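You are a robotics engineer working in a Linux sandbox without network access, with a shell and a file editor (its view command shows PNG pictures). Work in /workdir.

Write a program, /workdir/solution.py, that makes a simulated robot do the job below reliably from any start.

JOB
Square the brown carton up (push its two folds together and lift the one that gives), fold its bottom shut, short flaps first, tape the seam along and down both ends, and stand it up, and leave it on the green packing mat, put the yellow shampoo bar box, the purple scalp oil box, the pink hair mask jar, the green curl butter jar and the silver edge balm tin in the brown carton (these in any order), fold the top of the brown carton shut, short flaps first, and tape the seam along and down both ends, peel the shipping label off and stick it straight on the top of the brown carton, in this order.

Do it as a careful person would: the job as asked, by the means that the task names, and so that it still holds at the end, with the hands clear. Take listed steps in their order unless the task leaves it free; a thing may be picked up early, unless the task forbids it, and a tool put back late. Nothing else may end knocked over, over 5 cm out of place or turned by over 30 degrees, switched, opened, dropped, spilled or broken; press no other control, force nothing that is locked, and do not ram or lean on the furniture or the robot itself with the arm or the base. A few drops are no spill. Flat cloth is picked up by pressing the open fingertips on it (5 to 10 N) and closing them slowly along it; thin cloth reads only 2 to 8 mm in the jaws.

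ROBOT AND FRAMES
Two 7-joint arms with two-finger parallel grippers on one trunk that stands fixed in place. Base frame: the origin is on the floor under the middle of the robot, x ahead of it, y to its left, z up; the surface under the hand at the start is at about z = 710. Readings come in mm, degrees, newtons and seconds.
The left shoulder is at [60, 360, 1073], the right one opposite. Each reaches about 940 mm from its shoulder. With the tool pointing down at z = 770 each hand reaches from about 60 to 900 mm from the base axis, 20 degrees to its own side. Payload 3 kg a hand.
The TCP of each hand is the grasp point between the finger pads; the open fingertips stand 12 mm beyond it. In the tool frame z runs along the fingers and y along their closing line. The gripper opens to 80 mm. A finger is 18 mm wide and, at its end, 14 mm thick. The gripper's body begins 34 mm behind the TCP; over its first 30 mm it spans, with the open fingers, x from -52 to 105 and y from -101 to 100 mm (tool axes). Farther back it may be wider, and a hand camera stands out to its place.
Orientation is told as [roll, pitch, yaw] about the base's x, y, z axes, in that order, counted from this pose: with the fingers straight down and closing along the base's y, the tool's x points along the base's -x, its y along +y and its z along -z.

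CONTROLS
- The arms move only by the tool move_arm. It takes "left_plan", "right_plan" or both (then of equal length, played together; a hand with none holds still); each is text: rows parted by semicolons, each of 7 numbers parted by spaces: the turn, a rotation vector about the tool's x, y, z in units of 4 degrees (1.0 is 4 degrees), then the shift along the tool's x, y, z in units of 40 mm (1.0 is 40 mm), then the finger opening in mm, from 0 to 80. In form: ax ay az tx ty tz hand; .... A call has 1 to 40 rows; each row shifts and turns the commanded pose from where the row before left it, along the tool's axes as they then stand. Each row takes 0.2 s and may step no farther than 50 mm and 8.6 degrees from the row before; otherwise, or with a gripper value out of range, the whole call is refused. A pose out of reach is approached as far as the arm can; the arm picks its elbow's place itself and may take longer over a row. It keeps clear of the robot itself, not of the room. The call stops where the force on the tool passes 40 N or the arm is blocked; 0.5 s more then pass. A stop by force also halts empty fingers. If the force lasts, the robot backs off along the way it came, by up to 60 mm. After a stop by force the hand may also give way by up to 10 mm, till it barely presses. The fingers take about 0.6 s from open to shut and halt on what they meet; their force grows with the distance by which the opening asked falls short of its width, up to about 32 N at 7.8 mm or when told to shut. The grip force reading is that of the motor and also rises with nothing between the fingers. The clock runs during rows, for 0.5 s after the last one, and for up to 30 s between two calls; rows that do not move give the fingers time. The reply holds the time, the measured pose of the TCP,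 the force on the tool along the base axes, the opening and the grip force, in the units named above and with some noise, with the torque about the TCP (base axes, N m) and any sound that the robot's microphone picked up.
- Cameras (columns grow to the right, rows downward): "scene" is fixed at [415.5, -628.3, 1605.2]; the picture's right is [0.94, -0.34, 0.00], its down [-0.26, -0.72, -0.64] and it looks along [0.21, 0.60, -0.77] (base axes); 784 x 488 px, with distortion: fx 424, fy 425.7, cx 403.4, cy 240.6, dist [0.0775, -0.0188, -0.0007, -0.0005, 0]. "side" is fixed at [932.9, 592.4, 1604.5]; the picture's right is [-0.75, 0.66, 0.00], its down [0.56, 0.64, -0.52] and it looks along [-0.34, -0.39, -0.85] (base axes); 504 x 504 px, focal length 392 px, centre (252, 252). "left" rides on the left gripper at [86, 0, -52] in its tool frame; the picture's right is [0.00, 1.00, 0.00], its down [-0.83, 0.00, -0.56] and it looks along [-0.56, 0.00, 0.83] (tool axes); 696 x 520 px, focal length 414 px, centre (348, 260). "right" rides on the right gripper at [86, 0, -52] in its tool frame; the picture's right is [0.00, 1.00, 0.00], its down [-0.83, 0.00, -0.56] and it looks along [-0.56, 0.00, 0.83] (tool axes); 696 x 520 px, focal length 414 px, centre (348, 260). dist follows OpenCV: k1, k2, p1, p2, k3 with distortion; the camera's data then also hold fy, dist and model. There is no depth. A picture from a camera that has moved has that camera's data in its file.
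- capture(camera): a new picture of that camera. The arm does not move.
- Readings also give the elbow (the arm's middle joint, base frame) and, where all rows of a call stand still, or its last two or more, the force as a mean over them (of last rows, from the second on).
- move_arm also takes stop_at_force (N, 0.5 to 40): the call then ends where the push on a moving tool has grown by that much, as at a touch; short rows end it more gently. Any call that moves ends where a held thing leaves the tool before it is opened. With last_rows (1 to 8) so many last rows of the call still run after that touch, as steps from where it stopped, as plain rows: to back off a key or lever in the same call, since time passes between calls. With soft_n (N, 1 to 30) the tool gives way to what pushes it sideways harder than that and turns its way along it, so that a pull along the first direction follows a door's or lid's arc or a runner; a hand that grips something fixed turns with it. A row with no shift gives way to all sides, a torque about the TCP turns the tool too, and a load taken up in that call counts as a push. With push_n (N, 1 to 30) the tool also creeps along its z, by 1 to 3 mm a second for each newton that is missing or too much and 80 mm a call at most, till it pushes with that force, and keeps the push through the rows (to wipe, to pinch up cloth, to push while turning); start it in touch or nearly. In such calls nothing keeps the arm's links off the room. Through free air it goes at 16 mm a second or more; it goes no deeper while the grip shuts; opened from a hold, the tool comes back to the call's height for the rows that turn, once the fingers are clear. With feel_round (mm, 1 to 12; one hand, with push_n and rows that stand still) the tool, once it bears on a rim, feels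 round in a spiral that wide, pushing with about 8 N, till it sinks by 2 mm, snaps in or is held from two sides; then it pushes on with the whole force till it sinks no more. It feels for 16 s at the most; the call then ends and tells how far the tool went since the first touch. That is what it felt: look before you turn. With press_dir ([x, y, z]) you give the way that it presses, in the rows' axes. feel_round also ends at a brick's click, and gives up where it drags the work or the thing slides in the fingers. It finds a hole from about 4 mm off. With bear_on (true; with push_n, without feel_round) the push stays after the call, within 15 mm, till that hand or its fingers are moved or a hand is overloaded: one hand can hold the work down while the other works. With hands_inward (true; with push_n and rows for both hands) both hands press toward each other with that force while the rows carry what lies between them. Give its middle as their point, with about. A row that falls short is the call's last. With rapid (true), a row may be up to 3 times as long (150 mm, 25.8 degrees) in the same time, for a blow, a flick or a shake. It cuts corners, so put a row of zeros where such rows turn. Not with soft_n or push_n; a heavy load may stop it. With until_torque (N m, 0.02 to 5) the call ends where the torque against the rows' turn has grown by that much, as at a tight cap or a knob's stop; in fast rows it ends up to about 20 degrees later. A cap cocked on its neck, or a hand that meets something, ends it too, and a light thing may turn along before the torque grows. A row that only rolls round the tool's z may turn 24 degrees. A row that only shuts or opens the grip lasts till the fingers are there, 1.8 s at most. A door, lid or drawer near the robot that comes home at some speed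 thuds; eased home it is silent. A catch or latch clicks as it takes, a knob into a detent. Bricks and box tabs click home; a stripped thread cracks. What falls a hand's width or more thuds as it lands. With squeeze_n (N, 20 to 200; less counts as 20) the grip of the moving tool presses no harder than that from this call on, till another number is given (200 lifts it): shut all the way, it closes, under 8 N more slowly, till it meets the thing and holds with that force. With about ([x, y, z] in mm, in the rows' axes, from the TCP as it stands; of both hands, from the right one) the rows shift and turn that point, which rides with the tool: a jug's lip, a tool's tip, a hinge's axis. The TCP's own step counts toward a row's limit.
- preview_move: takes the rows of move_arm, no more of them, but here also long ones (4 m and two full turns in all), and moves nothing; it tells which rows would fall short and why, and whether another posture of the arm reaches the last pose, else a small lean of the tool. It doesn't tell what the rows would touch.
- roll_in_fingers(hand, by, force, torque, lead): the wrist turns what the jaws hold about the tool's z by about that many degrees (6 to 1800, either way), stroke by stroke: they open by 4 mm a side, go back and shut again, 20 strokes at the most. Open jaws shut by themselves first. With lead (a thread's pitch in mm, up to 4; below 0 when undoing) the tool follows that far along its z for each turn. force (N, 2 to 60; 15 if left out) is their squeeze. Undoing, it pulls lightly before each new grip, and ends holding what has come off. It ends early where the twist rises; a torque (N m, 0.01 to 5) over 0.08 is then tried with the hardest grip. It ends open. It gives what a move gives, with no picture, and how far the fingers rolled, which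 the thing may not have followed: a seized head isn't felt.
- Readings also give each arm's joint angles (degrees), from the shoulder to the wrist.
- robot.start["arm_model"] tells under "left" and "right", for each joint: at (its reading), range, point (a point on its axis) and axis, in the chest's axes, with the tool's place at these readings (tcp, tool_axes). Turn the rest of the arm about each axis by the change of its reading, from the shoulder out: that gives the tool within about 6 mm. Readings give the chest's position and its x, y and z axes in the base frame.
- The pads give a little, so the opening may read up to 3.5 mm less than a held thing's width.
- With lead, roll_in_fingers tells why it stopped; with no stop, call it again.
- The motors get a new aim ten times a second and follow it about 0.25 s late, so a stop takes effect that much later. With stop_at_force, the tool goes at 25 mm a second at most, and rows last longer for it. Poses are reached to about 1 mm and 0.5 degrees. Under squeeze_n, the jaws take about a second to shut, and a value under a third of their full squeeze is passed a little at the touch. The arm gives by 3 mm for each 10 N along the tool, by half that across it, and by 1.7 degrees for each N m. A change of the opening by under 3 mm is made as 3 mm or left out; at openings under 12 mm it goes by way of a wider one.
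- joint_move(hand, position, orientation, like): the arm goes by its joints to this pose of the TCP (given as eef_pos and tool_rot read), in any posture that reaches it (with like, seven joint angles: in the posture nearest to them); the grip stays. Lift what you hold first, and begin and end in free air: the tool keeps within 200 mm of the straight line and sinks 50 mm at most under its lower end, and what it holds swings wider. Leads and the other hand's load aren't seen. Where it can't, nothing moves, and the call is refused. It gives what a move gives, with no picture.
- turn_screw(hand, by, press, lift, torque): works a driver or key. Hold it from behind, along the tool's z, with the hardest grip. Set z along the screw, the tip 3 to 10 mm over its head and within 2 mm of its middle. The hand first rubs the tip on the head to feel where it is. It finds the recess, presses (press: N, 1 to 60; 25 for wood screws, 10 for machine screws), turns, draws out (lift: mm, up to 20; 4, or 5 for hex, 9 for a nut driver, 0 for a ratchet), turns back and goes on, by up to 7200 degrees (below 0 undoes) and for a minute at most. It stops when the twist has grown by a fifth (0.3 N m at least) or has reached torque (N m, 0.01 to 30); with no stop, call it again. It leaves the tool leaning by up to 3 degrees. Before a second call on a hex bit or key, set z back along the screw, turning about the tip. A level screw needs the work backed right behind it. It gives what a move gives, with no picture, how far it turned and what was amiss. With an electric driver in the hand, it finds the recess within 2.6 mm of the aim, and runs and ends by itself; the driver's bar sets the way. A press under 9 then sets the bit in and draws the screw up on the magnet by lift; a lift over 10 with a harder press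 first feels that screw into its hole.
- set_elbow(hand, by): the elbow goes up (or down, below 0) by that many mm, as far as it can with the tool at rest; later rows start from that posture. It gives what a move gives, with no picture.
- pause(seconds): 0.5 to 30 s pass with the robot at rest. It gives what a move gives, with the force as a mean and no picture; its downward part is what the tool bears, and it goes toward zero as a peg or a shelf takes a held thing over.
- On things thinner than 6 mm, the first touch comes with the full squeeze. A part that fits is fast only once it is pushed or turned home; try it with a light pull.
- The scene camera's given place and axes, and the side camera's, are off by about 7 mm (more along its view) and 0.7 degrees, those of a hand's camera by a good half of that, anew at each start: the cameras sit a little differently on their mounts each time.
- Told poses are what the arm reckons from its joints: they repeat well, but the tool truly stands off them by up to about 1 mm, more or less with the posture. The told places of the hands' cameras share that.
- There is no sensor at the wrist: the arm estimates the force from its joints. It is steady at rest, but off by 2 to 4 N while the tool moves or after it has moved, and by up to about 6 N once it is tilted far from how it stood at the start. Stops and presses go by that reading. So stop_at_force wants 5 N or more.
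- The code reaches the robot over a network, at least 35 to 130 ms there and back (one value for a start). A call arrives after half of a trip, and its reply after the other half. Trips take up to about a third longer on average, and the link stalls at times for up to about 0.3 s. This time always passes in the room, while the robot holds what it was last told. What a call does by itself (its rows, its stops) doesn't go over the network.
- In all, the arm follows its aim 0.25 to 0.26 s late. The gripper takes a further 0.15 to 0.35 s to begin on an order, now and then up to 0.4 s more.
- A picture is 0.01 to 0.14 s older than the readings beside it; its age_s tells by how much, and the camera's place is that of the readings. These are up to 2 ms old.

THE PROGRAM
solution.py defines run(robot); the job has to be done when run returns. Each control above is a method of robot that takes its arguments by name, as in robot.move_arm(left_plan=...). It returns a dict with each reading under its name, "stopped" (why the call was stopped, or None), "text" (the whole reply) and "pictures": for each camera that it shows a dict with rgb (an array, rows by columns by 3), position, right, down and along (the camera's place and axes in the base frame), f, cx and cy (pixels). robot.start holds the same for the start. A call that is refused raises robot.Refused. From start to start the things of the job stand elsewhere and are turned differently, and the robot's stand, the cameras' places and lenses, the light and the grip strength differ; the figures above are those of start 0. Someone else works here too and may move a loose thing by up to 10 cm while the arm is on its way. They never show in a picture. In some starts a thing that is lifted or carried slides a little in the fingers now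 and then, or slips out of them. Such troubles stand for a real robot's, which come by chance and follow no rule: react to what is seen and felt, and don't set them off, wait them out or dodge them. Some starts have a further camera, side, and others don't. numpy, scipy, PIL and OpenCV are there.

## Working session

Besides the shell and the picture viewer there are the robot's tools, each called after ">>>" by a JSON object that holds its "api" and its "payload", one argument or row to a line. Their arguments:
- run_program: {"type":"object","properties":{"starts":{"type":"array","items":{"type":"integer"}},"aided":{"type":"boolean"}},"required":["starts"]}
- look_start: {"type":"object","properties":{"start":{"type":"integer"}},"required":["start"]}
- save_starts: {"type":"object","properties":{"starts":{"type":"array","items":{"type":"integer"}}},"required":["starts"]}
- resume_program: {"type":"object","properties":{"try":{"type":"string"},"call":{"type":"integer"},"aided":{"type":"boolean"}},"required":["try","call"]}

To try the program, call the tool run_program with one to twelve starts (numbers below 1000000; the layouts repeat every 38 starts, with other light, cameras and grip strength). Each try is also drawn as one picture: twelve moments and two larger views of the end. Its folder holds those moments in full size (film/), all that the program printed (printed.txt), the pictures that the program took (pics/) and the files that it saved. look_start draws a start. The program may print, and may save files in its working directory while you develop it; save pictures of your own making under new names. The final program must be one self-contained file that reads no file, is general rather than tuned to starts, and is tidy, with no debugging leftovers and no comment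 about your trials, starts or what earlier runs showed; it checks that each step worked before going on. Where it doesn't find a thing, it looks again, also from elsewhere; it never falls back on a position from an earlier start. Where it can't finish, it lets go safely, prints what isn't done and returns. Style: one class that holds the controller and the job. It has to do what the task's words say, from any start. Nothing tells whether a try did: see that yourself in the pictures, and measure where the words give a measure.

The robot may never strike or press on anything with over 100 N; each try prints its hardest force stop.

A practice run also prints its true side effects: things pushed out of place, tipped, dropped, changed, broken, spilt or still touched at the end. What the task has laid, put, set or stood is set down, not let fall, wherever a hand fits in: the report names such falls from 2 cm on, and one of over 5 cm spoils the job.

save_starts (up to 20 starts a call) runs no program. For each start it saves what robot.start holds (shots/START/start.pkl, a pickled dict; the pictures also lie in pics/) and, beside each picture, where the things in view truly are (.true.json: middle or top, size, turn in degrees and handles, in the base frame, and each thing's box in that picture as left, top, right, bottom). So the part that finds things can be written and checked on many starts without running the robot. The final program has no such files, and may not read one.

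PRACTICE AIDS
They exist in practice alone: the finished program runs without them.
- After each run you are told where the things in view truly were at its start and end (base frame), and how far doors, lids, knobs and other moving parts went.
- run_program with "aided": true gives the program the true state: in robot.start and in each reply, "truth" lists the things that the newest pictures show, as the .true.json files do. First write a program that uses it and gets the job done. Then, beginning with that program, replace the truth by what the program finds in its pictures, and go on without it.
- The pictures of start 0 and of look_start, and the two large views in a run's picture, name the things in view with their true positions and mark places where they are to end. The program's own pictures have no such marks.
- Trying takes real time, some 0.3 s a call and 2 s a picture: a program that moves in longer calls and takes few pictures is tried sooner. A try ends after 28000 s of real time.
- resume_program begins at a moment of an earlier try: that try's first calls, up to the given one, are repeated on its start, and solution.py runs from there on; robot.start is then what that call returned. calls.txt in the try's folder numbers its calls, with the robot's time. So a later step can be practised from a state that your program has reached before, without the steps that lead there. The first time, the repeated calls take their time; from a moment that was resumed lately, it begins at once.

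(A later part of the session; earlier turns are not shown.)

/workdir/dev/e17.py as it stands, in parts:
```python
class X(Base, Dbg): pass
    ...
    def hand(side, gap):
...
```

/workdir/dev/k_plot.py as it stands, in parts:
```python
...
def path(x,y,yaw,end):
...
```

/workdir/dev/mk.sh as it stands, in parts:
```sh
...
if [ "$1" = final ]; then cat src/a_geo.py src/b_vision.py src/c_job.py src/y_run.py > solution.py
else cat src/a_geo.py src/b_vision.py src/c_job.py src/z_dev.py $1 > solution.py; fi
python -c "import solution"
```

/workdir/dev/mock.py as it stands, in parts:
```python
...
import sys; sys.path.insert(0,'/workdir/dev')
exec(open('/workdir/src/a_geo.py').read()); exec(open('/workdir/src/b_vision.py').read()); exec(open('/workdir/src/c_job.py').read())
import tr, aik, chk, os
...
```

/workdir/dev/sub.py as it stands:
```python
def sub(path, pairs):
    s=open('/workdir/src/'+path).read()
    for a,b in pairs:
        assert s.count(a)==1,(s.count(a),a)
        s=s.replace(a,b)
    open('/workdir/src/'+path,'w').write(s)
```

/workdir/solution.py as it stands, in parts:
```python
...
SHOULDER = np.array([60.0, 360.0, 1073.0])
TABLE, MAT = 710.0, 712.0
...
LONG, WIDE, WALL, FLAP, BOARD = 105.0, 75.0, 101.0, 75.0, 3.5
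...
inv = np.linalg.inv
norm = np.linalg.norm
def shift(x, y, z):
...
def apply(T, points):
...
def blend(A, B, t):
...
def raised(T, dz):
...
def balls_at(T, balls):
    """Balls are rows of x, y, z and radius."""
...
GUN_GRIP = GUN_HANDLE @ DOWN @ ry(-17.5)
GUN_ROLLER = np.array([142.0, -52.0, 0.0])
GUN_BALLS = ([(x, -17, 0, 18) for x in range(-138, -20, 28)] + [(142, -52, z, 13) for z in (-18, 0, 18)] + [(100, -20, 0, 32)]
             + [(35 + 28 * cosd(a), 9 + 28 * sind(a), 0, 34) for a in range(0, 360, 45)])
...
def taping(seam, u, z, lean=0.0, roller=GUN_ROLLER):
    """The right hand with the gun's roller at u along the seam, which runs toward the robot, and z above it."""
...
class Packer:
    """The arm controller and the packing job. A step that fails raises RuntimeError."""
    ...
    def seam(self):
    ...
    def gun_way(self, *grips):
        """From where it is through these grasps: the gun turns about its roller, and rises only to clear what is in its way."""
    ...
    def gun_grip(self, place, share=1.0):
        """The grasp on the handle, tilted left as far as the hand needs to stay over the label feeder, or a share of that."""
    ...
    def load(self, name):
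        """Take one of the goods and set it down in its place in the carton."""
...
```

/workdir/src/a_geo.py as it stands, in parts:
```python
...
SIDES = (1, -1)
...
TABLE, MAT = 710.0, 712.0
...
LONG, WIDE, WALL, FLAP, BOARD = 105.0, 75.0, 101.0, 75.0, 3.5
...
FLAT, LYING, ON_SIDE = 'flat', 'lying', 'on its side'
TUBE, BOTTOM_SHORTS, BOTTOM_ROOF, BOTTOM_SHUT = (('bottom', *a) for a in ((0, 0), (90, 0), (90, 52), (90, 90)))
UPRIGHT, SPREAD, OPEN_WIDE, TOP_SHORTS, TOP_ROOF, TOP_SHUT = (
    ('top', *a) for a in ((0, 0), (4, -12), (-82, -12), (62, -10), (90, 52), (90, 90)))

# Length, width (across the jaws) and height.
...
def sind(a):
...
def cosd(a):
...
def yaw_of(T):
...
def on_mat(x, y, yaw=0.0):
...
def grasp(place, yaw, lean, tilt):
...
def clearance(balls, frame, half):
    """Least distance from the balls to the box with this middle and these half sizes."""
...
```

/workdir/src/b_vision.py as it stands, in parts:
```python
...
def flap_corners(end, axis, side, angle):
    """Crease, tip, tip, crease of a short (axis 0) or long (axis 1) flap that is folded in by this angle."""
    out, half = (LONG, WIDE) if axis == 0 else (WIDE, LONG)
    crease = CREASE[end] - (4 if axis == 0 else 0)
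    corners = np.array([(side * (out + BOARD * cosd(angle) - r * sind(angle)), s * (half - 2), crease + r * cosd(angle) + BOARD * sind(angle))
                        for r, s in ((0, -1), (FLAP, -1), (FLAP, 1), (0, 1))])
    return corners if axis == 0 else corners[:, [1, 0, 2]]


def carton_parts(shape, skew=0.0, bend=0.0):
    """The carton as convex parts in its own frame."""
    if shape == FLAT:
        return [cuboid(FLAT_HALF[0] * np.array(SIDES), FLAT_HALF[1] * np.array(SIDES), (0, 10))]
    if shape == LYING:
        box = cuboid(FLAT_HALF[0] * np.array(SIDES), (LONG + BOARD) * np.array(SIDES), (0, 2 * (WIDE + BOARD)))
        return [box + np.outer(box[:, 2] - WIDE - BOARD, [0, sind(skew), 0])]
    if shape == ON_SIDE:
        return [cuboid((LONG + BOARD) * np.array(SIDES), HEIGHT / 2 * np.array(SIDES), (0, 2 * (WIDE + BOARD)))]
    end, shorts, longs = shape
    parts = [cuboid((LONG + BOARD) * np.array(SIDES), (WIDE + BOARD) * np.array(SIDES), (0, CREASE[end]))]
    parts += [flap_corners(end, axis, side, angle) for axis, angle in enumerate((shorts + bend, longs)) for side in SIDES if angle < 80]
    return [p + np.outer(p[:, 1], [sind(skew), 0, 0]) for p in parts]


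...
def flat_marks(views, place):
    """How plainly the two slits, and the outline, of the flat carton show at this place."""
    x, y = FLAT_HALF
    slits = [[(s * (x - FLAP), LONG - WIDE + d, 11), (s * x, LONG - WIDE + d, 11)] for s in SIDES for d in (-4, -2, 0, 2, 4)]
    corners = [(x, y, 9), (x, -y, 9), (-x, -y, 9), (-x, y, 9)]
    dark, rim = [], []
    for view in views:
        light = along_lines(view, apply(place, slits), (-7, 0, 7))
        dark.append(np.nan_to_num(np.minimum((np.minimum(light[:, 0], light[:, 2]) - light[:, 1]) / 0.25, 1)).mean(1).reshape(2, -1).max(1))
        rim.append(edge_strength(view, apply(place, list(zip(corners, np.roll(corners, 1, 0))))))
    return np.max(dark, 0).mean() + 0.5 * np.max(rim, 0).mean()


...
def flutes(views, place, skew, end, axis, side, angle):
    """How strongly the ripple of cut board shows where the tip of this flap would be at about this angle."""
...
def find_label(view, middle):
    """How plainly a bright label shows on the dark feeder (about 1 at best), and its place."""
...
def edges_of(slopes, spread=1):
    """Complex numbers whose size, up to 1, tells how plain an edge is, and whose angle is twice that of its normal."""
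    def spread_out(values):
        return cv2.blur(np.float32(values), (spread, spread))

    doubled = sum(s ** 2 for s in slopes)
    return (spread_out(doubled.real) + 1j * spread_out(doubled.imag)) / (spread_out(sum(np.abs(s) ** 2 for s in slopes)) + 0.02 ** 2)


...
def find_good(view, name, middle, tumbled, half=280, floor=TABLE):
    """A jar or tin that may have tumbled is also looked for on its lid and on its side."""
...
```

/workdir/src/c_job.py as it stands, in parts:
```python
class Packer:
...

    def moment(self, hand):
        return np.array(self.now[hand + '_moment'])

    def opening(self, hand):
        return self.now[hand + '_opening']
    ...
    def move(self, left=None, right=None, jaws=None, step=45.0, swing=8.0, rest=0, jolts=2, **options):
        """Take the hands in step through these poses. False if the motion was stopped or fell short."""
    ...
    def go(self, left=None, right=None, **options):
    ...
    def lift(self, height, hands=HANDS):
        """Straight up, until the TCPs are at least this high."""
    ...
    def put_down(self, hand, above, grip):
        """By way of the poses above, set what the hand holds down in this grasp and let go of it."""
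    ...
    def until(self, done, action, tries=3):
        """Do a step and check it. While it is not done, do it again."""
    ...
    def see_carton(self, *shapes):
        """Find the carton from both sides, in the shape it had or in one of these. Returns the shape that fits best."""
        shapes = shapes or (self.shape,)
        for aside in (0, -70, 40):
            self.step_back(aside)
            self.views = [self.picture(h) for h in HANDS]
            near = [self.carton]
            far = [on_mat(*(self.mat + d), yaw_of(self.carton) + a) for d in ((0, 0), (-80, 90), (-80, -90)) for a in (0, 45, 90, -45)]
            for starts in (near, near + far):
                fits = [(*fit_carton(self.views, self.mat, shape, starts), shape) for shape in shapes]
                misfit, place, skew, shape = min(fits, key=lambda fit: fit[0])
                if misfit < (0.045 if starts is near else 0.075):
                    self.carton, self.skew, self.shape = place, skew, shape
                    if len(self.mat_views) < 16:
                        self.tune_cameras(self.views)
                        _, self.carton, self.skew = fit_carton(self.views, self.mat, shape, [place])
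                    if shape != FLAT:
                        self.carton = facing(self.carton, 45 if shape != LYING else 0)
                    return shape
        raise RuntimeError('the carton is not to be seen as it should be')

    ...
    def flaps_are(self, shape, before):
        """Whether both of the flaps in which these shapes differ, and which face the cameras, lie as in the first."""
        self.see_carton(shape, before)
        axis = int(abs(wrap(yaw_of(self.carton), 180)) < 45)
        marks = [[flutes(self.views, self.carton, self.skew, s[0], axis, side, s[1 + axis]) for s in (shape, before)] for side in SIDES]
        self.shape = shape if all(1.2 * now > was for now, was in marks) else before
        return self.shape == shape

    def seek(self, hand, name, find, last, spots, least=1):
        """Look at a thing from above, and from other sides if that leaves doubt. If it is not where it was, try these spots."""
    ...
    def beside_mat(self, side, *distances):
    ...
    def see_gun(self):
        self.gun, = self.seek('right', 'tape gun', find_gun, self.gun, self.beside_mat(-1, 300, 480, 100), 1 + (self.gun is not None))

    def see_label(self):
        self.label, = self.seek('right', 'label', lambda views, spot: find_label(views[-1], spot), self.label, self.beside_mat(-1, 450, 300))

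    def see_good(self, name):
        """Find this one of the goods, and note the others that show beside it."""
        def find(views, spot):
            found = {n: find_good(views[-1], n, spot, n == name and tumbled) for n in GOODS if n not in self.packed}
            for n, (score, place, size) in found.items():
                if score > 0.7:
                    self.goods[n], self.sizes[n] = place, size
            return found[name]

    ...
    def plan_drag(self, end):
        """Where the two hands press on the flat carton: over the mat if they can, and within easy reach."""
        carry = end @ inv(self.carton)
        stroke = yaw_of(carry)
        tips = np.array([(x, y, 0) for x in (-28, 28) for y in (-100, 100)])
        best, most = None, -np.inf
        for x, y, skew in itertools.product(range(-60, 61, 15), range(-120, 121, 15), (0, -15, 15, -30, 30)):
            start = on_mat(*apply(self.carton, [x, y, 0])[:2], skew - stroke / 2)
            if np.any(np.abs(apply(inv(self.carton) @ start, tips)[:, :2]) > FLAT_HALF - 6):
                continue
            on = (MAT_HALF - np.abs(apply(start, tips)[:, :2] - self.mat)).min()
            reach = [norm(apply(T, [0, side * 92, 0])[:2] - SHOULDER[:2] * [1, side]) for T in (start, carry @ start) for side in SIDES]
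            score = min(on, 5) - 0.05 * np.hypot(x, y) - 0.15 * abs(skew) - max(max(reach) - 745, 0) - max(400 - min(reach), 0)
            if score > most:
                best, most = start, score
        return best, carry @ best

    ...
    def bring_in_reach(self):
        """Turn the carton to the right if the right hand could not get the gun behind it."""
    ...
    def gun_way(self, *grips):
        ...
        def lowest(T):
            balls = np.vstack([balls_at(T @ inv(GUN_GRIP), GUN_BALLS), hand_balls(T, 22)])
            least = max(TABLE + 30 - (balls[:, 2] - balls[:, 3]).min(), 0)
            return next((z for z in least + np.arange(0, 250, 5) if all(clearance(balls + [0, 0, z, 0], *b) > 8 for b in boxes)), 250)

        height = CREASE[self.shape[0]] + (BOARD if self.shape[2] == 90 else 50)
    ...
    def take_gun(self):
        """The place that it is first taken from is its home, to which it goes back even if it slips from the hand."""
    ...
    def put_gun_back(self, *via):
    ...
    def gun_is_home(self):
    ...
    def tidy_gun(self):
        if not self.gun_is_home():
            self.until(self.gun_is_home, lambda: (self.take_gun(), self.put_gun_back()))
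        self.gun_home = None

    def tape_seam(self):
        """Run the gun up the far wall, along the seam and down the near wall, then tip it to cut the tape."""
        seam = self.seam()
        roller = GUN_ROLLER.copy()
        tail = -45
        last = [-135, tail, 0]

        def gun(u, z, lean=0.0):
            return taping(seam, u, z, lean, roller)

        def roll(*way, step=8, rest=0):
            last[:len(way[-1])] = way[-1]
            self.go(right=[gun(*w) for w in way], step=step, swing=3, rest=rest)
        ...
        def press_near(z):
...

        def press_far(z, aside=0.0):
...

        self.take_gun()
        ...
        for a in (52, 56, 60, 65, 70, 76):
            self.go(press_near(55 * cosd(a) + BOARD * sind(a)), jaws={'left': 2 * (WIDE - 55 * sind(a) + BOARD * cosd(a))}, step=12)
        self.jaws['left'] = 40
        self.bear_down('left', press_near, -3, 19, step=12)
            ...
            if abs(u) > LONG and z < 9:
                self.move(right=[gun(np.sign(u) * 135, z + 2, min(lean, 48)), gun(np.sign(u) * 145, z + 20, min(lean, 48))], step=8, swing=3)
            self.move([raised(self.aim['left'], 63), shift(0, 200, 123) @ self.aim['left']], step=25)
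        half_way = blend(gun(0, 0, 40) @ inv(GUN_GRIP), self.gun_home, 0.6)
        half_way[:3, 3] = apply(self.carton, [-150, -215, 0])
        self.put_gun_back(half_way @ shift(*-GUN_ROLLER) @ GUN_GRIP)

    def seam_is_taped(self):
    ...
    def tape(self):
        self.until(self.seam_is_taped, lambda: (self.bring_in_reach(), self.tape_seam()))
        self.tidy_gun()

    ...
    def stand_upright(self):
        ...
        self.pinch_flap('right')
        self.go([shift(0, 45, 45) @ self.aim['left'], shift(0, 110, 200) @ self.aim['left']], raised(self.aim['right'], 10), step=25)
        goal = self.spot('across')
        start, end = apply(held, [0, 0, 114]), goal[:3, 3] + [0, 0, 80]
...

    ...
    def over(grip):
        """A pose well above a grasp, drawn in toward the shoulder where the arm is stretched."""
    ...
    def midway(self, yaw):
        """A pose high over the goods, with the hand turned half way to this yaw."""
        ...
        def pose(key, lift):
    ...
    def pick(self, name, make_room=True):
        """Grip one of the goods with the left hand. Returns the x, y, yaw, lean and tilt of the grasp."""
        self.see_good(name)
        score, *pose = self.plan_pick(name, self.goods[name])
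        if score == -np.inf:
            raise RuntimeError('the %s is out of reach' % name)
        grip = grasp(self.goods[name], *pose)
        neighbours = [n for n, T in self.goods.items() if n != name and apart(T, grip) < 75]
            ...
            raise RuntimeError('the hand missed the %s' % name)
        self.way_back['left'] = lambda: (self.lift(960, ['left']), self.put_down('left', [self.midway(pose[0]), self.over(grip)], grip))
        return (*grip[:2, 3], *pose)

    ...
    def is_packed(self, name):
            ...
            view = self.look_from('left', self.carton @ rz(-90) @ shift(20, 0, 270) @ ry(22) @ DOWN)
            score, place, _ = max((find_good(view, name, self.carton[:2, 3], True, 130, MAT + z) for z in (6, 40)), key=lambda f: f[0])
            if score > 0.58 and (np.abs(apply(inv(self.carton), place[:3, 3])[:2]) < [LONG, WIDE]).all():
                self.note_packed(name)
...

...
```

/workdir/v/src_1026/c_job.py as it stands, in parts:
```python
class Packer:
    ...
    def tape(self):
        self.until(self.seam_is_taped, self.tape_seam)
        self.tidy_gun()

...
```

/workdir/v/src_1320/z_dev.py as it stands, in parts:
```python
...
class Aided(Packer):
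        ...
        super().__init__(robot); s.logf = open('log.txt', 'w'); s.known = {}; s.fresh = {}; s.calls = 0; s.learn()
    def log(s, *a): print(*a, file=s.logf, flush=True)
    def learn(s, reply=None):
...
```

```bash
cd /workdir; f(){ sed -E 's/ (bbf|fbf|lbf|rbf|lw|rw|btf|ftf|ltf|rtf)=-?[0-9]+//g' | cut -c1-${1:-230}; }; n=$(grep -n 'TROUBLE.*out of reach.*put_gun' runs/092_start174/log.txt | head -1 | cut -d: -f1); sed -n "$((n-9)),$((n+22))p" runs/092_start174/log.txt | f 260; for s in 170 174 175 177 178; do grep -B3 'TROUBLE the hand missed' runs/092_start$s/log.txt | f 200; done
```

```text
 843 #436 put_gun_back:1335  [629,157,947] F[0,-2,0] M0.04 o80.0 | [291,-226,843] F[1,-1,-5] M0.27 o21.9 C[600,-137,764] y-179 t90 G[335,-219,840] t36 
      elbow [159,-495,1354] [98,-32,-74,170,108,-6,-69]
 846 #437 put_gun_back:1335  [629,156,947] F[0,-1,-2] M-0.05 o80.0 | [425,-252,810] F[-1,2,-5] M0.15 o21.9 C[600,-137,764] y-179 t90 G[467,-239,809] t14 
      elbow [266,-443,1312] [138,-36,-112,147,97,-26,-76]
 847 #438 raise_elbow:866    [629,156,947] F[0,-1,-1] M-0.07 o80.0 | [425,-252,810] F[-1,2,-5] M0.16 o21.9 C[600,-137,764] y-179 t90 G[467,-239,809] t14 right hand out of reach, approached as far as the arm can: row 1
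      elbow [266,-443,1312] [138,-36,-112,147,97,-26,-76]
 849 #439 put_gun_back:1335  [629,157,947] F[0,0,-1] M-0.07 o80.0 | [531,-285,785] F[1,1,-5] M0.26 o21.9 C[600,-137,764] y-179 t90 G[571,-267,784] t5 right hand out of reach, approached as far as the arm can: row 7 (row 7: joint 1, 6 at its end (1 is at the sh
      elbow [314,-378,1277] [164,-40,-139,127,100,-32,-92]
      q [-1,17,17,119,30,41,-95] [164,-40,-139,127,100,-32,-92]
TROUBLE a hand did not get where it was sent (out of reach) [('tape_seam', 1420), ('put_gun_back', 1335)]
 850 #440 draw_clear:885     [629,156,947] F[0,0,-1] M-0.09 o80.0 | [531,-285,785] F[1,1,-6] M0.25 o21.9 C[600,-137,764] y-179 t90 G[571,-267,784] t5 
 851 #441 put_gun_back:1335  [629,156,947] F[0,-1,-1] M-0.11 o80.0 | [535,-288,784] F[0,2,-5] M0.13 o21.9 C[600,-137,764] y-179 t90 G[575,-270,784] t5 right hand out of reach, approached as far as the arm can: row 2 (row 2: joint 1, 6 at its end (1 is at the s
      elbow [315,-378,1277] [164,-40,-140,127,98,-32,-92]
      q [-1,17,17,119,30,41,-95] [164,-40,-140,127,98,-32,-92]
 854 #442 set_down:870       [629,157,947] F[0,-2,0] M0.06 o80.0 | [535,-290,743] F[0,0,-6] M0.18 o21.9 C[600,-137,764] y-179 t90 G[576,-272,742] t4 right hand out of reach, approached as far as the arm can: row 12 (row 12: joint 1, 6 at its end (1 is at the s
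      q [-1,17,17,119,30,41,-95] [163,-46,-141,128,85,-33,-81]
 856 #443 draw_clear:893     [629,156,947] F[0,-2,0] M-0.04 o80.0 | [536,-290,743] F[0,0,-2] M-0.1 o51.9 C[600,-137,764] y-179 t90 
 857 #444 draw_clear:894     [629,169,974] F[1,-2,-1] M0.05 o80.0 | [528,-289,771] F[1,1,-2] M-0.12 o51.9 C[600,-137,764] y-179 t90 
 858 #445 draw_clear:895     [629,170,984] F[1,-2,0] M0.1 o80.0 | [527,-289,902] F[0,1,-2] M-0.13 o51.9 C[600,-137,764] y-179 t90 right hand out of reach, approached as far as the arm can: row 4 (row 4: joint 1, 6 at its end (1 is at the shoulder); short by 45
      q [-3,13,17,119,29,46,-94] [164,-22,-143,121,140,-33,-132]
 859 #446 step_back:920      [629,170,987] F[0,-2,-1] M0.03 o80.0 | [526,-290,912] F[1,0,-2] M0.05 o51.9 C[600,-137,764] y-179 t90 right hand out of reach, approached as far as the arm can: row 1 (row 1: joint 1, 6 at its end (1 is at the shoulder); short by 3
      q [-3,12,17,119,29,46,-94] [162,-21,-141,121,142,-33,-134]
 860 #447 step_back:921      [613,171,998] F[1,-2,-1] M0.24 o80.0 | [534,-291,936] F[1,3,-1] M0.03 o79.9 C[600,-137,764] y-179 t90 right hand out of reach, approached as far as the arm can: row 3 (row 3: joint 1, 5, 6 at its end (1 is at the shoulder); short b
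      q [-2,9,17,121,26,47,-92] [164,-17,-150,117,163,-33,-176]
 861 #448 step_back:921      [564,174,1030] F[1,-2,-1] M0.12 o80.0 | [534,-291,936] F[2,3,-1] M0.06 o79.9 C[600,-137,764] y-179 t90 
      JM [-2,9,17,121,26,47,-92][164,-17,-150,117,163,-33,-176] -> [0,-1,17,127,18,51,-84] [164,-18,-150,117,163,-33,-176] 1.3
 867 #449 step_back:921      [564,174,1030] F[1,-1,-1] M0.16 o80.0 | [565,-296,1030] F[1,2,-1] M0.19 o79.9 C[600,-137,764] y-179 t90 
      JM [0,-1,17,127,18,51,-84][164,-18,-150,117,163,-33,-176] -> [0,-1,17,127,18,51,-84] [6,-4,-2,130,17,54,-97] 5.7
LOOK 89 ('top', 90, 90) [596,-58] 1.5 skew -2 off [2,2] -0 C[600,-137,764] y-179 t90
 870 #452 seam_is_taped:1431 [564,174,1030] F[1,-1,-2] M0.05 o80.0 | [696,-56,915] F[0,2,-1] M-0.06 o79.9 C[600,-137,764] y-179 t90 
 872 #454 step_back:920      [564,174,1030] F[0,0,-1] M-0.05 o80.0 | [696,-56,991] F[1,2,-2] M0.03 o79.9 C[600,-137,764] y-179 t90 
 875 #455 step_back:921      [567,177,1030] F[0,-2,0] M-0.1 o80.0 | [565,-293,1030] F[0,1,-1] M-0.09 o79.9 C[600,-137,764] y-179 t90 
 425 #225 pick:1597          [749,466,782] F[0,0,0] M-0.05 o79.4 | [623,-238,1030] F[0,-2,-1] M0.22 o79.8 C[576,-1,764] y88 t90 
 428 #226 pick:1598          [750,466,738] F[1,0,-1] M0.17 o79.4 | [623,-238,1030] F[0,-2,-1] M0.23 o79.8 C[576,-1,764] y88 t90 
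 429 #227 pick:1601          [750,466,737] F[1,0,-1] M0.15 o0.0 | [623,-238,1030] F[0,-2,-1] M0.22 o79.8 C[576,-1,764] y88 t90 
TROUBLE the hand missed the silver tin [('load', 1625), ('pick', 1604)]
 416 #221 pick:1597          [848,315,785] F[0,-1,-2] M0.03 o80.0 | [571,-284,1030] F[1,1,-2] M0.03 o80.0 C[524,-53,764] y88 t90 
 418 #222 pick:1598          [847,315,740] F[0,-1,-1] M-0.06 o80.0 | [571,-284,1030] F[1,1,-2] M0.02 o80.0 C[524,-53,764] y88 t90 
 420 #223 pick:1601          [848,316,740] F[0,-1,-1] M-0.06 o0.0 | [571,-284,1030] F[1,1,-2] M0.02 o80.0 C[524,-53,764] y88 t90 
TROUBLE the hand missed the yellow box [('load', 1625), ('pick', 1604)]
MOVED pink hair mask jar [600,470,731] [621,508,731] 0
 508 #271 pick:1598          [575,424,753] F[1,2,2] M-0.02 o80.0 | [618,-142,1029] F[0,0,0] M0.17 o79.8 C[568,93,764] y88 t90 
 509 #272 pick:1601          [575,424,753] F[1,2,2] M-0.04 o0.0 | [618,-141,1029] F[0,0,0] M0.18 o79.8 C[568,93,764] y88 t90 
TROUBLE the hand missed the pink jar [('load', 1625), ('pick', 1604)]
 419 #213 pick:1597          [652,413,781] F[-1,1,2] M-0.29 o80.1 | [569,-290,1031] F[-1,-1,-2] M-0.14 o79.8 C[521,-54,764] y88 t90 
MOVED silver edge balm tin [646,394,724] [635,354,724] 0
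 421 #214 pick:1598          [654,413,750] F[0,0,2] M-0.09 o80.1 | [569,-290,1031] F[0,0,-1] M-0.03 o79.8 C[521,-54,764] y88 t90 stopped in row 3 (left hand): the force on the tool changed by as much 
TROUBLE the hand missed the silver tin [('load', 1625), ('pick', 1604)]
 575 #295 pick:1597          [854,391,788] F[-2,1,0] M0.01 o62.0 | [627,-184,1031] F[-2,-1,4] M-0.07 o79.7 C[578,49,764] y88 t90 
MOVED purple scalp oil box [854,371,727] [856,332,727] 0
 577 #296 pick:1598          [854,390,758] F[0,1,1] M-0.01 o62.0 | [627,-184,1031] F[-3,-2,4] M-0.23 o79.7 C[578,49,764] y88 t90 stopped in row 3 (left hand): the force on the tool changed by as much 
TROUBLE the hand missed the purple box [('load', 1625), ('pick', 1604)]
```

```bash
cd /workdir; python - <<'E'
import glob,re
for r in sorted(glob.glob('runs/092_start*')):
    L=open(r+'/log.txt').read().split('\n'); look=None; cur=[]
    for i,l in enumerate(L):
        if l.startswith('LOOK'): 
            if cur: print(r[-3:],look,' '.join(cur)); cur=[]
            look=re.search(r"\('(\w)\w+.*?(\[.*?\])",l); look=look and look.group(1)+look.group(2)
        if l.startswith('      elbow') and 'put_gun_back' in L[i-1]:
            q=eval(l.split()[2]); cur.append('%d/%d/%d'%(q[0],q[2],q[3]))
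E
```

```text
169 b[622,-56] -14/45/166 -19/56/171 -1/26/159 50/-34/141
169 t[602,-58] -96/122/168 -98/128/172 -99/128/154 -108/130/135
170 b[639,-19] -11/46/161 -16/54/166 -3/29/149 28/-12/125
170 t[627,-18] -18/56/163 -21/62/168 -6/32/149 29/-13/124
171 b[623,-56] -20/51/166 -28/65/172 -11/34/157 41/-27/137
171 t[607,-53] -97/124/166 -98/127/172 -101/127/152 -112/130/129
172 b[659,23] -65/104/152 -68/110/160 -93/120/137 -124/137/105
173 b[620,-65] -24/52/167 -27/61/173 -12/28/156 31/-26/131
173 t[612,-62] -34/70/172 30/2/174 25/-5/153 37/-30/129
174 b[621,-60] -10/39/168 -13/46/173 -9/35/157 45/-27/140
174 t[594,-60] -28/60/174 98/-74/170 138/-112/147 164/-139/127 164/-140/127
174 t[596,-58] 22/-19/138 18/-16/136
175 b[638,81] -2/50/148 2/49/152 22/12/139 36/-17/106
175 t[623,78] -2/49/151 2/50/155 24/9/140 35/-16/105
176 b[623,-61] -9/41/166 -12/50/172 1/21/154 41/-30/129
176 t[607,-57] -35/68/171 -21/56/173 -3/23/155 40/-29/129
177 b[621,-56] -26/56/168 -27/60/174 -26/50/157 32/-14/141
178 b[639,25] 15/26/154 16/30/160 34/-2/150 56/-36/127
178 t[623,26] -15/57/159 -17/63/164 21/8/152 48/-30/128
179 b[637,74] 4/45/149 7/45/152 38/-3/144 52/-31/116
180 b[634,-24] -16/48/161 -21/58/167 -8/34/151 28/-13/128
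180 t[640,-31] -42/75/161 -41/84/170 -80/108/146 -122/139/121
```

```bash
cd /workdir; cat > dev/y9.py <<'E'
import sys,glob,pickle; sys.path.insert(0,'/workdir')
from solution import *
def states():
    for r in sorted(glob.glob('/workdir/runs/092_start*')):
        for f in sorted(glob.glob(r+'/*seam-is-taped*.pkl'))[::2]:
            yield f[-32:-25], pickle.load(open(f,'rb'))['state']
def via(b,xy,share):
    T = blend(taping(b.seam(),0, 0, 40) @ inv(GUN_GRIP), b.gun_home, share)
    T[:3, 3] = apply(b.carton, [*xy, 0])
    return T @ shift(*-GUN_ROLLER) @ GUN_GRIP
opts={'now':[((-150,-215),0.6)],'A':[((-145,-110),0.3),((-40,-215),0.6)],'B':[((-145,-100),0.2),((-70,-170),0.35),((20,-200),0.65)],'C':[((-140,-110),0.1),((-30,-170),0.4)],'D':[((-140,-110),0.3),((-60,-150),0.5)]}
for n,st in states():
    b=Packer.__new__(Packer); b.__dict__.update(st)
    b.aim={'right':taping(b.seam(),145,-20,44)}
    home=b.gun_grip(b.gun_home,0.7); o=[]
    for k,v in opts.items():
        way=b.gun_way(*[via(b,*w) for w in v],raised(home,25))
        d=[norm(apply(T,[0,0,-207])-SHOULDER*[1,-1,1]) for T in way]
        low=[(lambda B:(B[:,2]-B[:,3]).min()-TABLE)(balls_at(T@inv(GUN_GRIP),GUN_BALLS)) for T in way]
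        o.append('%s d%.0f h%.0f/%.0f'%(k,min(d),np.mean(low),max(low[4:])))
    print(n,b.shape[0][0],np.round(b.carton[:2,3]),np.round(b.gun_home[:2,3]),' | '.join(o))
E
python dev/y9.py
```

```text
t169/03 b [627. -57.] [ 603. -292.] now d254 h52/51 | A d296 h72/111 | B d296 h95/135 | C d297 h107/150 | D d299 h111/151
t169/09 t [602. -58.] [ 603. -297.] now d236 h39/42 | A d278 h52/81 | B d283 h69/110 | C d279 h79/111 | D d277 h84/121
t169/09 t [605. -56.] [ 603. -297.] now d236 h39/42 | A d279 h37/41 | B d285 h42/60 | C d287 h46/66 | D d280 h56/76
t170/03 b [643. -17.] [ 684. -225.] now d269 h52/51 | A d318 h65/106 | B d321 h89/130 | C d315 h105/145 | D d322 h105/151
t170/09 t [631. -17.] [ 687. -226.] now d259 h39/42 | A d307 h37/41 | B d312 h41/60 | C d310 h44/61 | D d312 h55/76
t171/02 b [624. -56.] [ 628. -291.] now d241 h52/51 | A d287 h67/106 | B d288 h89/135 | C d287 h102/145 | D d291 h104/151
t171/08 t [607. -53.] [ 636. -296.] now d241 h39/42 | A d284 h51/81 | B d289 h67/105 | C d286 h75/111 | D d283 h80/121
t171/09 t [607. -52.] [ 636. -296.] now d236 h39/42 | A d280 h37/41 | B d287 h42/60 | C d289 h45/66 | D d282 h55/76
rt172/0 b [660.  23.] [ 745. -204.] now d296 h52/51 | A d348 h61/101 | B d351 h85/130 | C d343 h100/145 | D d353 h102/146
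t173/03 b [622. -64.] [ 668. -351.] now d238 h52/51 | A d284 h67/106 | B d287 h85/130 | C d286 h96/145 | D d289 h96/151
t173/09 t [614. -62.] [ 668. -355.] now d229 h39/42 | A d276 h49/76 | B d280 h64/105 | C d277 h72/111 | D d281 h73/121
t174/02 b [628. -60.] [ 606. -276.] now d248 h52/51 | A d293 h65/106 | B d298 h90/130 | C d295 h107/145 | D d297 h107/151
t174/09 t [596. -58.] [ 606. -279.] now d221 h39/42 | A d267 h36/41 | B d274 h40/60 | C d277 h44/61 | D d272 h56/76
rt175/0 b [642.  85.] [ 747. -137.] now d317 h52/51 | A d366 h67/106 | B d360 h89/135 | C d348 h102/145 | D d370 h104/151
rt175/1 t [626.  81.] [ 749. -134.] now d307 h39/42 | A d354 h37/41 | B d352 h42/60 | C d340 h44/66 | D d358 h55/76
t176/03 b [624. -60.] [ 672. -292.] now d238 h52/51 | A d284 h67/106 | B d285 h90/135 | C d284 h103/145 | D d289 h106/151
t176/08 t [608. -54.] [ 673. -295.] now d232 h39/42 | A d277 h36/41 | B d283 h42/60 | C d284 h45/66 | D d278 h55/76
t177/02 b [627. -55.] [ 596. -282.] now d251 h52/51 | A d296 h65/106 | B d300 h87/130 | C d298 h102/145 | D d300 h104/151
rt178/0 b [640.  26.] [ 659. -199.] now d284 h52/51 | A d333 h66/106 | B d333 h91/135 | C d320 h106/145 | D d337 h108/151
rt178/0 t [624.  28.] [ 661. -206.] now d276 h39/42 | A d323 h37/41 | B d324 h42/60 | C d317 h45/66 | D d327 h56/76
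rt179/0 b [640.  74.] [ 698. -148.] now d310 h52/51 | A d358 h67/106 | B d352 h92/135 | C d338 h105/145 | D d362 h107/151
t180/02 b [636. -24.] [ 670. -239.] now d263 h52/51 | A d310 h67/106 | B d310 h89/135 | C d308 h102/145 | D d314 h105/151
t180/08 t [641. -29.] [ 675. -237.] now d259 h39/42 | A d308 h37/41 | B d313 h40/60 | C d312 h44/61 | D d313 h55/76
```

```bash
cd /workdir; sed -i "s/^opts=.*/opts={'A':[((-145,-110),0.3),((-40,-215),0.6)],'E':[((-150,-120),0.45),((-45,-215),0.65)],'F':[((-140,-130),0.35),((-60,-235),0.6)],'G':[((-135,-140),0.4)],'H':[((-135,-150),0.3)],'I':[((-135,-160),0.2)]}/" dev/y9.py; python dev/y9.py | awk 'NR%3==1'
```

```text
t169/03 b [627. -57.] [ 603. -292.] A d296 h72/111 | E d286 h69/115 | F d295 h51/81 | G d292 h84/131 | H d295 h73/110 | I d296 h70/104
t170/03 b [643. -17.] [ 684. -225.] A d318 h65/106 | E d310 h58/105 | F d315 h45/51 | G d312 h91/130 | H d310 h79/115 | I d314 h76/99
t171/08 t [607. -53.] [ 636. -296.] A d284 h51/81 | E d271 h51/85 | F d283 h36/41 | G d279 h61/101 | H d285 h51/81 | I d285 h50/84
t173/03 b [622. -64.] [ 668. -351.] A d284 h67/106 | E d272 h63/105 | F d283 h45/51 | G d278 h76/121 | H d282 h66/90 | I d285 h63/99
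t174/09 t [596. -58.] [ 606. -279.] A d267 h36/41 | E d253 h37/42 | F d265 h36/41 | G d265 h46/66 | H d271 h40/46 | I d276 h41/41
t176/03 b [624. -60.] [ 672. -292.] A d284 h67/106 | E d275 h64/110 | F d282 h45/51 | G d279 h87/136 | H d279 h80/111 | I d282 h74/104
rt178/0 b [640.  26.] [ 659. -199.] A d333 h66/106 | E d332 h61/110 | F d329 h45/51 | G d327 h89/142 | H d318 h83/127 | I d320 h80/99
t180/02 b [636. -24.] [ 670. -239.] A d310 h67/106 | E d302 h64/110 | F d308 h45/51 | G d305 h86/130 | H d303 h77/110 | I d307 h73/104
```

```bash
cd /workdir; python - <<'E'
import sys; sys.path.insert(0,'dev')
from sub import sub
sub('c_job.py',[
('''        half_way = blend(gun(0, 0, 40) @ inv(GUN_GRIP), self.gun_home, 0.6)
        half_way[:3, 3] = apply(self.carton, [-150, -215, 0])
        self.put_gun_back(half_way @ shift(*-GUN_ROLLER) @ GUN_GRIP)
''','''        self.put_gun_back(homeward(-140, -130, 0.35), homeward(-60, -235, 0.6))
'''),
('''        self.take_gun()
        self.go(press_near(80)''','''        def homeward(x, y, share):
            """The roller here beside the carton, and the gun turned by this share toward how it lies at its home."""
            T = blend(gun(0, 0, 40) @ inv(GUN_GRIP), self.gun_home, share)
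            T[:3, 3] = apply(self.carton, [x, y, 0])
            return T @ shift(*-GUN_ROLLER) @ GUN_GRIP

        self.take_gun()
        self.go(press_near(80)'''),
])
E
dev/mk.sh final; cat src/y_run.py; python - <<'E'
import re,collections
s=open('/workdir/solution.py').read()
names=re.findall(r'^\s*def (\w+)',s,re.M)+re.findall(r'\b([A-Z][A-Z_]{2,})\b',s)
for n in sorted(set(names)):
    if len(re.findall(r'\b'+n+r'\b',s))<2: print('unused',n)
L=s.split('\n'); print(len(L), collections.Counter(min(len(l)//10*10,150) for l in L if len(l)>120))
for i,l in enumerate(L):
    if len(l)>132: print(i+1,len(l),l.strip()[:60])
E
python -m pyflakes solution.py 2>&1 | head; cat dev/mock.py | head -30
```

```text
def run(robot):
    Packer(robot).run()
unused MORPH_CLOSE
unused TCP
unused TOP_SHUT
unused __init__
unused moment
1807 Counter({120: 48, 130: 14, 140: 4})
434 142 corners = np.array([(side * (out + BOARD * cosd(angle) - r *
450 136 parts += [flap_corners(end, axis, side, angle) for axis, ang
496 140 dark.append(np.nan_to_num(np.minimum((np.minimum(light[:, 0]
660 133 return (spread_out(doubled.real) + 1j * spread_out(doubled.i
996 135 far = [on_mat(*(self.mat + d), yaw_of(self.carton) + a) for 
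1022 136 marks = [[flutes(self.views, self.carton, self.skew, s[0], a
1050 134 self.gun, = self.seek('right', 'tape gun', find_gun, self.gu
1053 141 self.label, = self.seek('right', 'label', lambda views, spot
1081 136 reach = [norm(apply(T, [0, side * 92, 0])[:2] - SHOULDER[:2]
1294 134 return next((z for z in least + np.arange(0, 250, 5) if all(
1425 141 self.move(right=[gun(np.sign(u) * 135, z + 2, min(lean, 48))
1499 133 self.go([shift(0, 45, 45) @ self.aim['left'], shift(0, 110, 
1618 136 self.way_back['left'] = lambda: (self.lift(960, ['left']), s
1673 135 score, place, _ = max((find_good(view, name, self.carton[:2,
python3.13: No module named pyflakes
"""kinematic mock: python dev/mock.py starts..."""
import sys; sys.path.insert(0,'/workdir/dev')
exec(open('/workdir/src/a_geo.py').read()); exec(open('/workdir/src/b_vision.py').read()); exec(open('/workdir/src/c_job.py').read())
import tr, aik, chk, os
MARGIN=float(os.environ.get("M",3))
NAMES = {'silver tin': 'silver edge balm tin', 'yellow box': 'yellow shampoo bar box', 'pink jar': 'pink hair mask jar', 'purple box': 'purple scalp oil box', 'green jar': 'green curl butter jar'}
def stack():
    f=sys._getframe(2); n=[]
    while f: n.append((f.f_code.co_name,f.f_lineno)); f=f.f_back
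    return [x for x in n if x[0] not in ('move','go','pair','roll','<lambda>','wait','note','lift','move_arm','<genexpr>','<listcomp>','opening','force','moment','step_back','unwind','travel','look_from','look_down','holds','until')]
class Rob:
    class Refused(Exception): pass
    def __init__(s,k):
        s.start=tr.start(k); s.T={}; s.rows=[]; s.t=0; s.op={h:80 for h in HANDS}
        for h in HANDS:
            r,p,y=s.start[h+'_tool_rot']; s.T[h]=shift(*s.start[h+'_eef_pos'])@rz(y)@ry(p)@rx(r)@DOWN
    def reply(s):
        d={'text':'','stopped':None,'time_s':s.t}
        for h in HANDS:
            d[h+'_eef_pos']=s.T[h][:3,3].tolist(); d[h+'_tool_rot']=Rotation.from_matrix((s.T[h]@DOWN)[:3,:3]).as_euler('xyz',degrees=True).tolist()
            d[h+'_force']=[0,0,0]; d[h+'_moment']=[0,0,0]; d[h+'_opening']=s.op[h]; d[h+'_joint angles']=[0]*7; d[h+'_elbow']=[0,0,1400]
        return d
    def move_arm(s,left_plan=None,right_plan=None,**o):
        P={h:[np.array(r.split(),float) for r in p.split(';')] for h,p in zip(HANDS,(left_plan,right_plan)) if p}
        n={len(p) for p in P.values()}; assert len(n)==1; n=n.pop(); assert n<=40
        st=stack(); tag='%s:%d'%(st[0][0],st[0][1])+('<'+st[1][0] if st[0][0] in('see_carton','seek','put_down','swivel','pinch_longs','bear_down','set_down') else '')
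        for i in range(n):
            for h,p in P.items():
                r=p[i]; assert norm(r[:3])*4<=8.6 and norm(r[3:6])*40<=50 and 0<=r[6]<=80,(tag,r)
                D=shift(*r[3:6]*40); D[:3,:3]=Rotation.from_rotvec(np.radians(r[:3]*4)).as_matrix(); s.T[h]=s.T[h]@D; s.op[h]=r[6]
```

```bash
cd /workdir; python - <<'E'
import sys; sys.path.insert(0,'dev')
from sub import sub
sub('a_geo.py',[
('''TUBE, BOTTOM_SHORTS, BOTTOM_ROOF, BOTTOM_SHUT = (('bottom', *a) for a in ((0, 0), (90, 0), (90, 52), (90, 90)))
UPRIGHT, SPREAD, OPEN_WIDE, TOP_SHORTS, TOP_ROOF, TOP_SHUT = (
    ('top', *a) for a in ((0, 0), (4, -12), (-82, -12), (62, -10), (90, 52), (90, 90)))
''','''TUBE, BOTTOM_SHORTS, BOTTOM_ROOF, BOTTOM_SHUT = (('bottom', *a) for a in ((0, 0), (90, 0), (90, 52), (90, 90)))
UPRIGHT, SPREAD, OPEN_WIDE, TOP_SHORTS, TOP_ROOF = (('top', *a) for a in ((0, 0), (4, -12), (-82, -12), (62, -10), (90, 52)))
''')])
sub('b_vision.py',[
('''    corners = np.array([(side * (out + BOARD * cosd(angle) - r * sind(angle)), s * (half - 2), crease + r * cosd(angle) + BOARD * sind(angle))
                        for r, s in ((0, -1), (FLAP, -1), (FLAP, 1), (0, 1))])
''','''    cos, sin = cosd(angle), sind(angle)
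    corners = np.array([(side * (out + BOARD * cos - r * sin), s * (half - 2), crease + r * cos + BOARD * sin)
                        for r, s in ((0, -1), (FLAP, -1), (FLAP, 1), (0, 1))])
'''),
('''    parts += [flap_corners(end, axis, side, angle) for axis, angle in enumerate((shorts + bend, longs)) for side in SIDES if angle < 80]
''','''    parts += [flap_corners(end, axis, side, angle)
              for axis, angle in enumerate((shorts + bend, longs)) for side in SIDES if angle < 80]
'''),
('''        dark.append(np.nan_to_num(np.minimum((np.minimum(light[:, 0], light[:, 2]) - light[:, 1]) / 0.25, 1)).mean(1).reshape(2, -1).max(1))
''','''        dip = np.minimum(light[:, 0], light[:, 2]) - light[:, 1]
        dark.append(np.nan_to_num(np.minimum(dip / 0.25, 1)).mean(1).reshape(2, -1).max(1))
'''),
('''    doubled = sum(s ** 2 for s in slopes)
    return (spread_out(doubled.real) + 1j * spread_out(doubled.imag)) / (spread_out(sum(np.abs(s) ** 2 for s in slopes)) + 0.02 ** 2)
''','''    doubled, power = sum(s ** 2 for s in slopes), sum(np.abs(s) ** 2 for s in slopes)
    return (spread_out(doubled.real) + 1j * spread_out(doubled.imag)) / (spread_out(power) + 0.02 ** 2)
'''),
])
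sub('c_job.py',[
('''    def moment(self, hand):
        return np.array(self.now[hand + '_moment'])

''',''),
('''            far = [on_mat(*(self.mat + d), yaw_of(self.carton) + a) for d in ((0, 0), (-80, 90), (-80, -90)) for a in (0, 45, 90, -45)]
''','''            far = [on_mat(*(self.mat + d), yaw_of(self.carton) + a)
                   for d in ((0, 0), (-80, 90), (-80, -90)) for a in (0, 45, 90, -45)]
'''),
('''        marks = [[flutes(self.views, self.carton, self.skew, s[0], axis, side, s[1 + axis]) for s in (shape, before)] for side in SIDES]
''','''        marks = [[flutes(self.views, self.carton, self.skew, s[0], axis, side, s[1 + axis]) for s in (shape, before)]
                 for side in SIDES]
'''),
('''        self.gun, = self.seek('right', 'tape gun', find_gun, self.gun, self.beside_mat(-1, 300, 480, 100), 1 + (self.gun is not None))
''','''        looks = 1 if self.gun is None else 2
        self.gun, = self.seek('right', 'tape gun', find_gun, self.gun, self.beside_mat(-1, 300, 480, 100), looks)
'''),
('''        self.label, = self.seek('right', 'label', lambda views, spot: find_label(views[-1], spot), self.label, self.beside_mat(-1, 450, 300))
''','''        def find(views, spot):
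            return find_label(views[-1], spot)

        self.label, = self.seek('right', 'label', find, self.label, self.beside_mat(-1, 450, 300))
'''),
('''            reach = [norm(apply(T, [0, side * 92, 0])[:2] - SHOULDER[:2] * [1, side]) for T in (start, carry @ start) for side in SIDES]
''','''            reach = [norm(apply(T, [0, s * 92, 0])[:2] - SHOULDER[:2] * [1, s]) for T in (start, carry @ start) for s in SIDES]
'''),
('''            return next((z for z in least + np.arange(0, 250, 5) if all(clearance(balls + [0, 0, z, 0], *b) > 8 for b in boxes)), 250)
''','''            lifts = least + np.arange(0, 250, 5)
            return next((z for z in lifts if all(clearance(balls + [0, 0, z, 0], *box) > 8 for box in boxes)), 250)
'''),
('''                self.move(right=[gun(np.sign(u) * 135, z + 2, min(lean, 48)), gun(np.sign(u) * 145, z + 20, min(lean, 48))], step=8, swing=3)
''','''                away = [gun(np.sign(u) * out, z + up, min(lean, 48)) for out, up in ((135, 2), (145, 20))]
                self.move(right=away, step=8, swing=3)
'''),
('''        self.go([shift(0, 45, 45) @ self.aim['left'], shift(0, 110, 200) @ self.aim['left']], raised(self.aim['right'], 10), step=25)
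''','''        self.go([shift(0, y, z) @ self.aim['left'] for y, z in ((45, 45), (110, 200))], raised(self.aim['right'], 10), step=25)
'''),
('''        self.way_back['left'] = lambda: (self.lift(960, ['left']), self.put_down('left', [self.midway(pose[0]), self.over(grip)], grip))
''','''        self.way_back['left'] = put_back
'''),
('''        """Grip one of the goods with the left hand. Returns the x, y, yaw, lean and tilt of the grasp."""
''','''        """Grip one of the goods with the left hand. Returns the x, y, yaw, lean and tilt of the grasp."""
        def put_back():
            self.lift(960, ['left'])
            self.put_down('left', [self.midway(pose[0]), self.over(grip)], grip)

'''),
('''            score, place, _ = max((find_good(view, name, self.carton[:2, 3], True, 130, MAT + z) for z in (6, 40)), key=lambda f: f[0])
''','''            found = [find_good(view, name, self.carton[:2, 3], True, 130, MAT + z) for z in (6, 40)]
            score, place, _ = max(found, key=lambda f: f[0])
'''),
('''        if not self.gun_is_home():
            self.until(self.gun_is_home, lambda: (self.take_gun(), self.put_gun_back()))
''','''        def move_it():
            self.take_gun()
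            self.put_gun_back()

        if not self.gun_is_home():
            self.until(self.gun_is_home, move_it)
'''),
('''        self.until(self.seam_is_taped, lambda: (self.bring_in_reach(), self.tape_seam()))
''','''        self.until(self.seam_is_taped, self.tape_seam)
'''),
('''then tip it to cut the tape."""
        seam = self.seam()
''','''then tip it to cut the tape."""
        self.bring_in_reach()
        seam = self.seam()
'''),
])
sub('z_dev.py',[("    def log(s, *a):","    def moment(s, h): return np.array(s.now[h + '_moment'])\n    def log(s, *a):")])
E
dev/mk.sh final; awk 'length>130{print FILENAME":"FNR": "length}' solution.py; M=5 timeout 500 python dev/mock.py 22 17 2>&1 | tail -20 | cut -c1-220
```

```text
solution.py:1403: 132
t 720.5999999999992
LR fold_longs:519 22(5) 17(5)
LR fold_longs:529 22(5) 17(5)
LR tape_seam:671 22(1) 17(5)
```

```bash
cd /workdir; sed -n 1403p solution.py; python - <<'E'
import sys; sys.path.insert(0,'dev')
from sub import sub
sub('c_job.py',[('''            self.go(press_near(55 * cosd(a) + BOARD * sind(a)), jaws={'left': 2 * (WIDE - 55 * sind(a) + BOARD * cosd(a))}, step=12)
''','''            across = 2 * (WIDE - 55 * sind(a) + BOARD * cosd(a))
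            self.go(press_near(55 * cosd(a) + BOARD * sind(a)), jaws={'left': across}, step=12)
''')])
E
dev/mk.sh final; mkdir -p v/src_1345; cp src/* solution.py v/src_1345/
```

```text
            self.go(press_near(55 * cosd(a) + BOARD * sind(a)), jaws={'left': 2 * (WIDE - 55 * sind(a) + BOARD * cosd(a))}, step=12)
```

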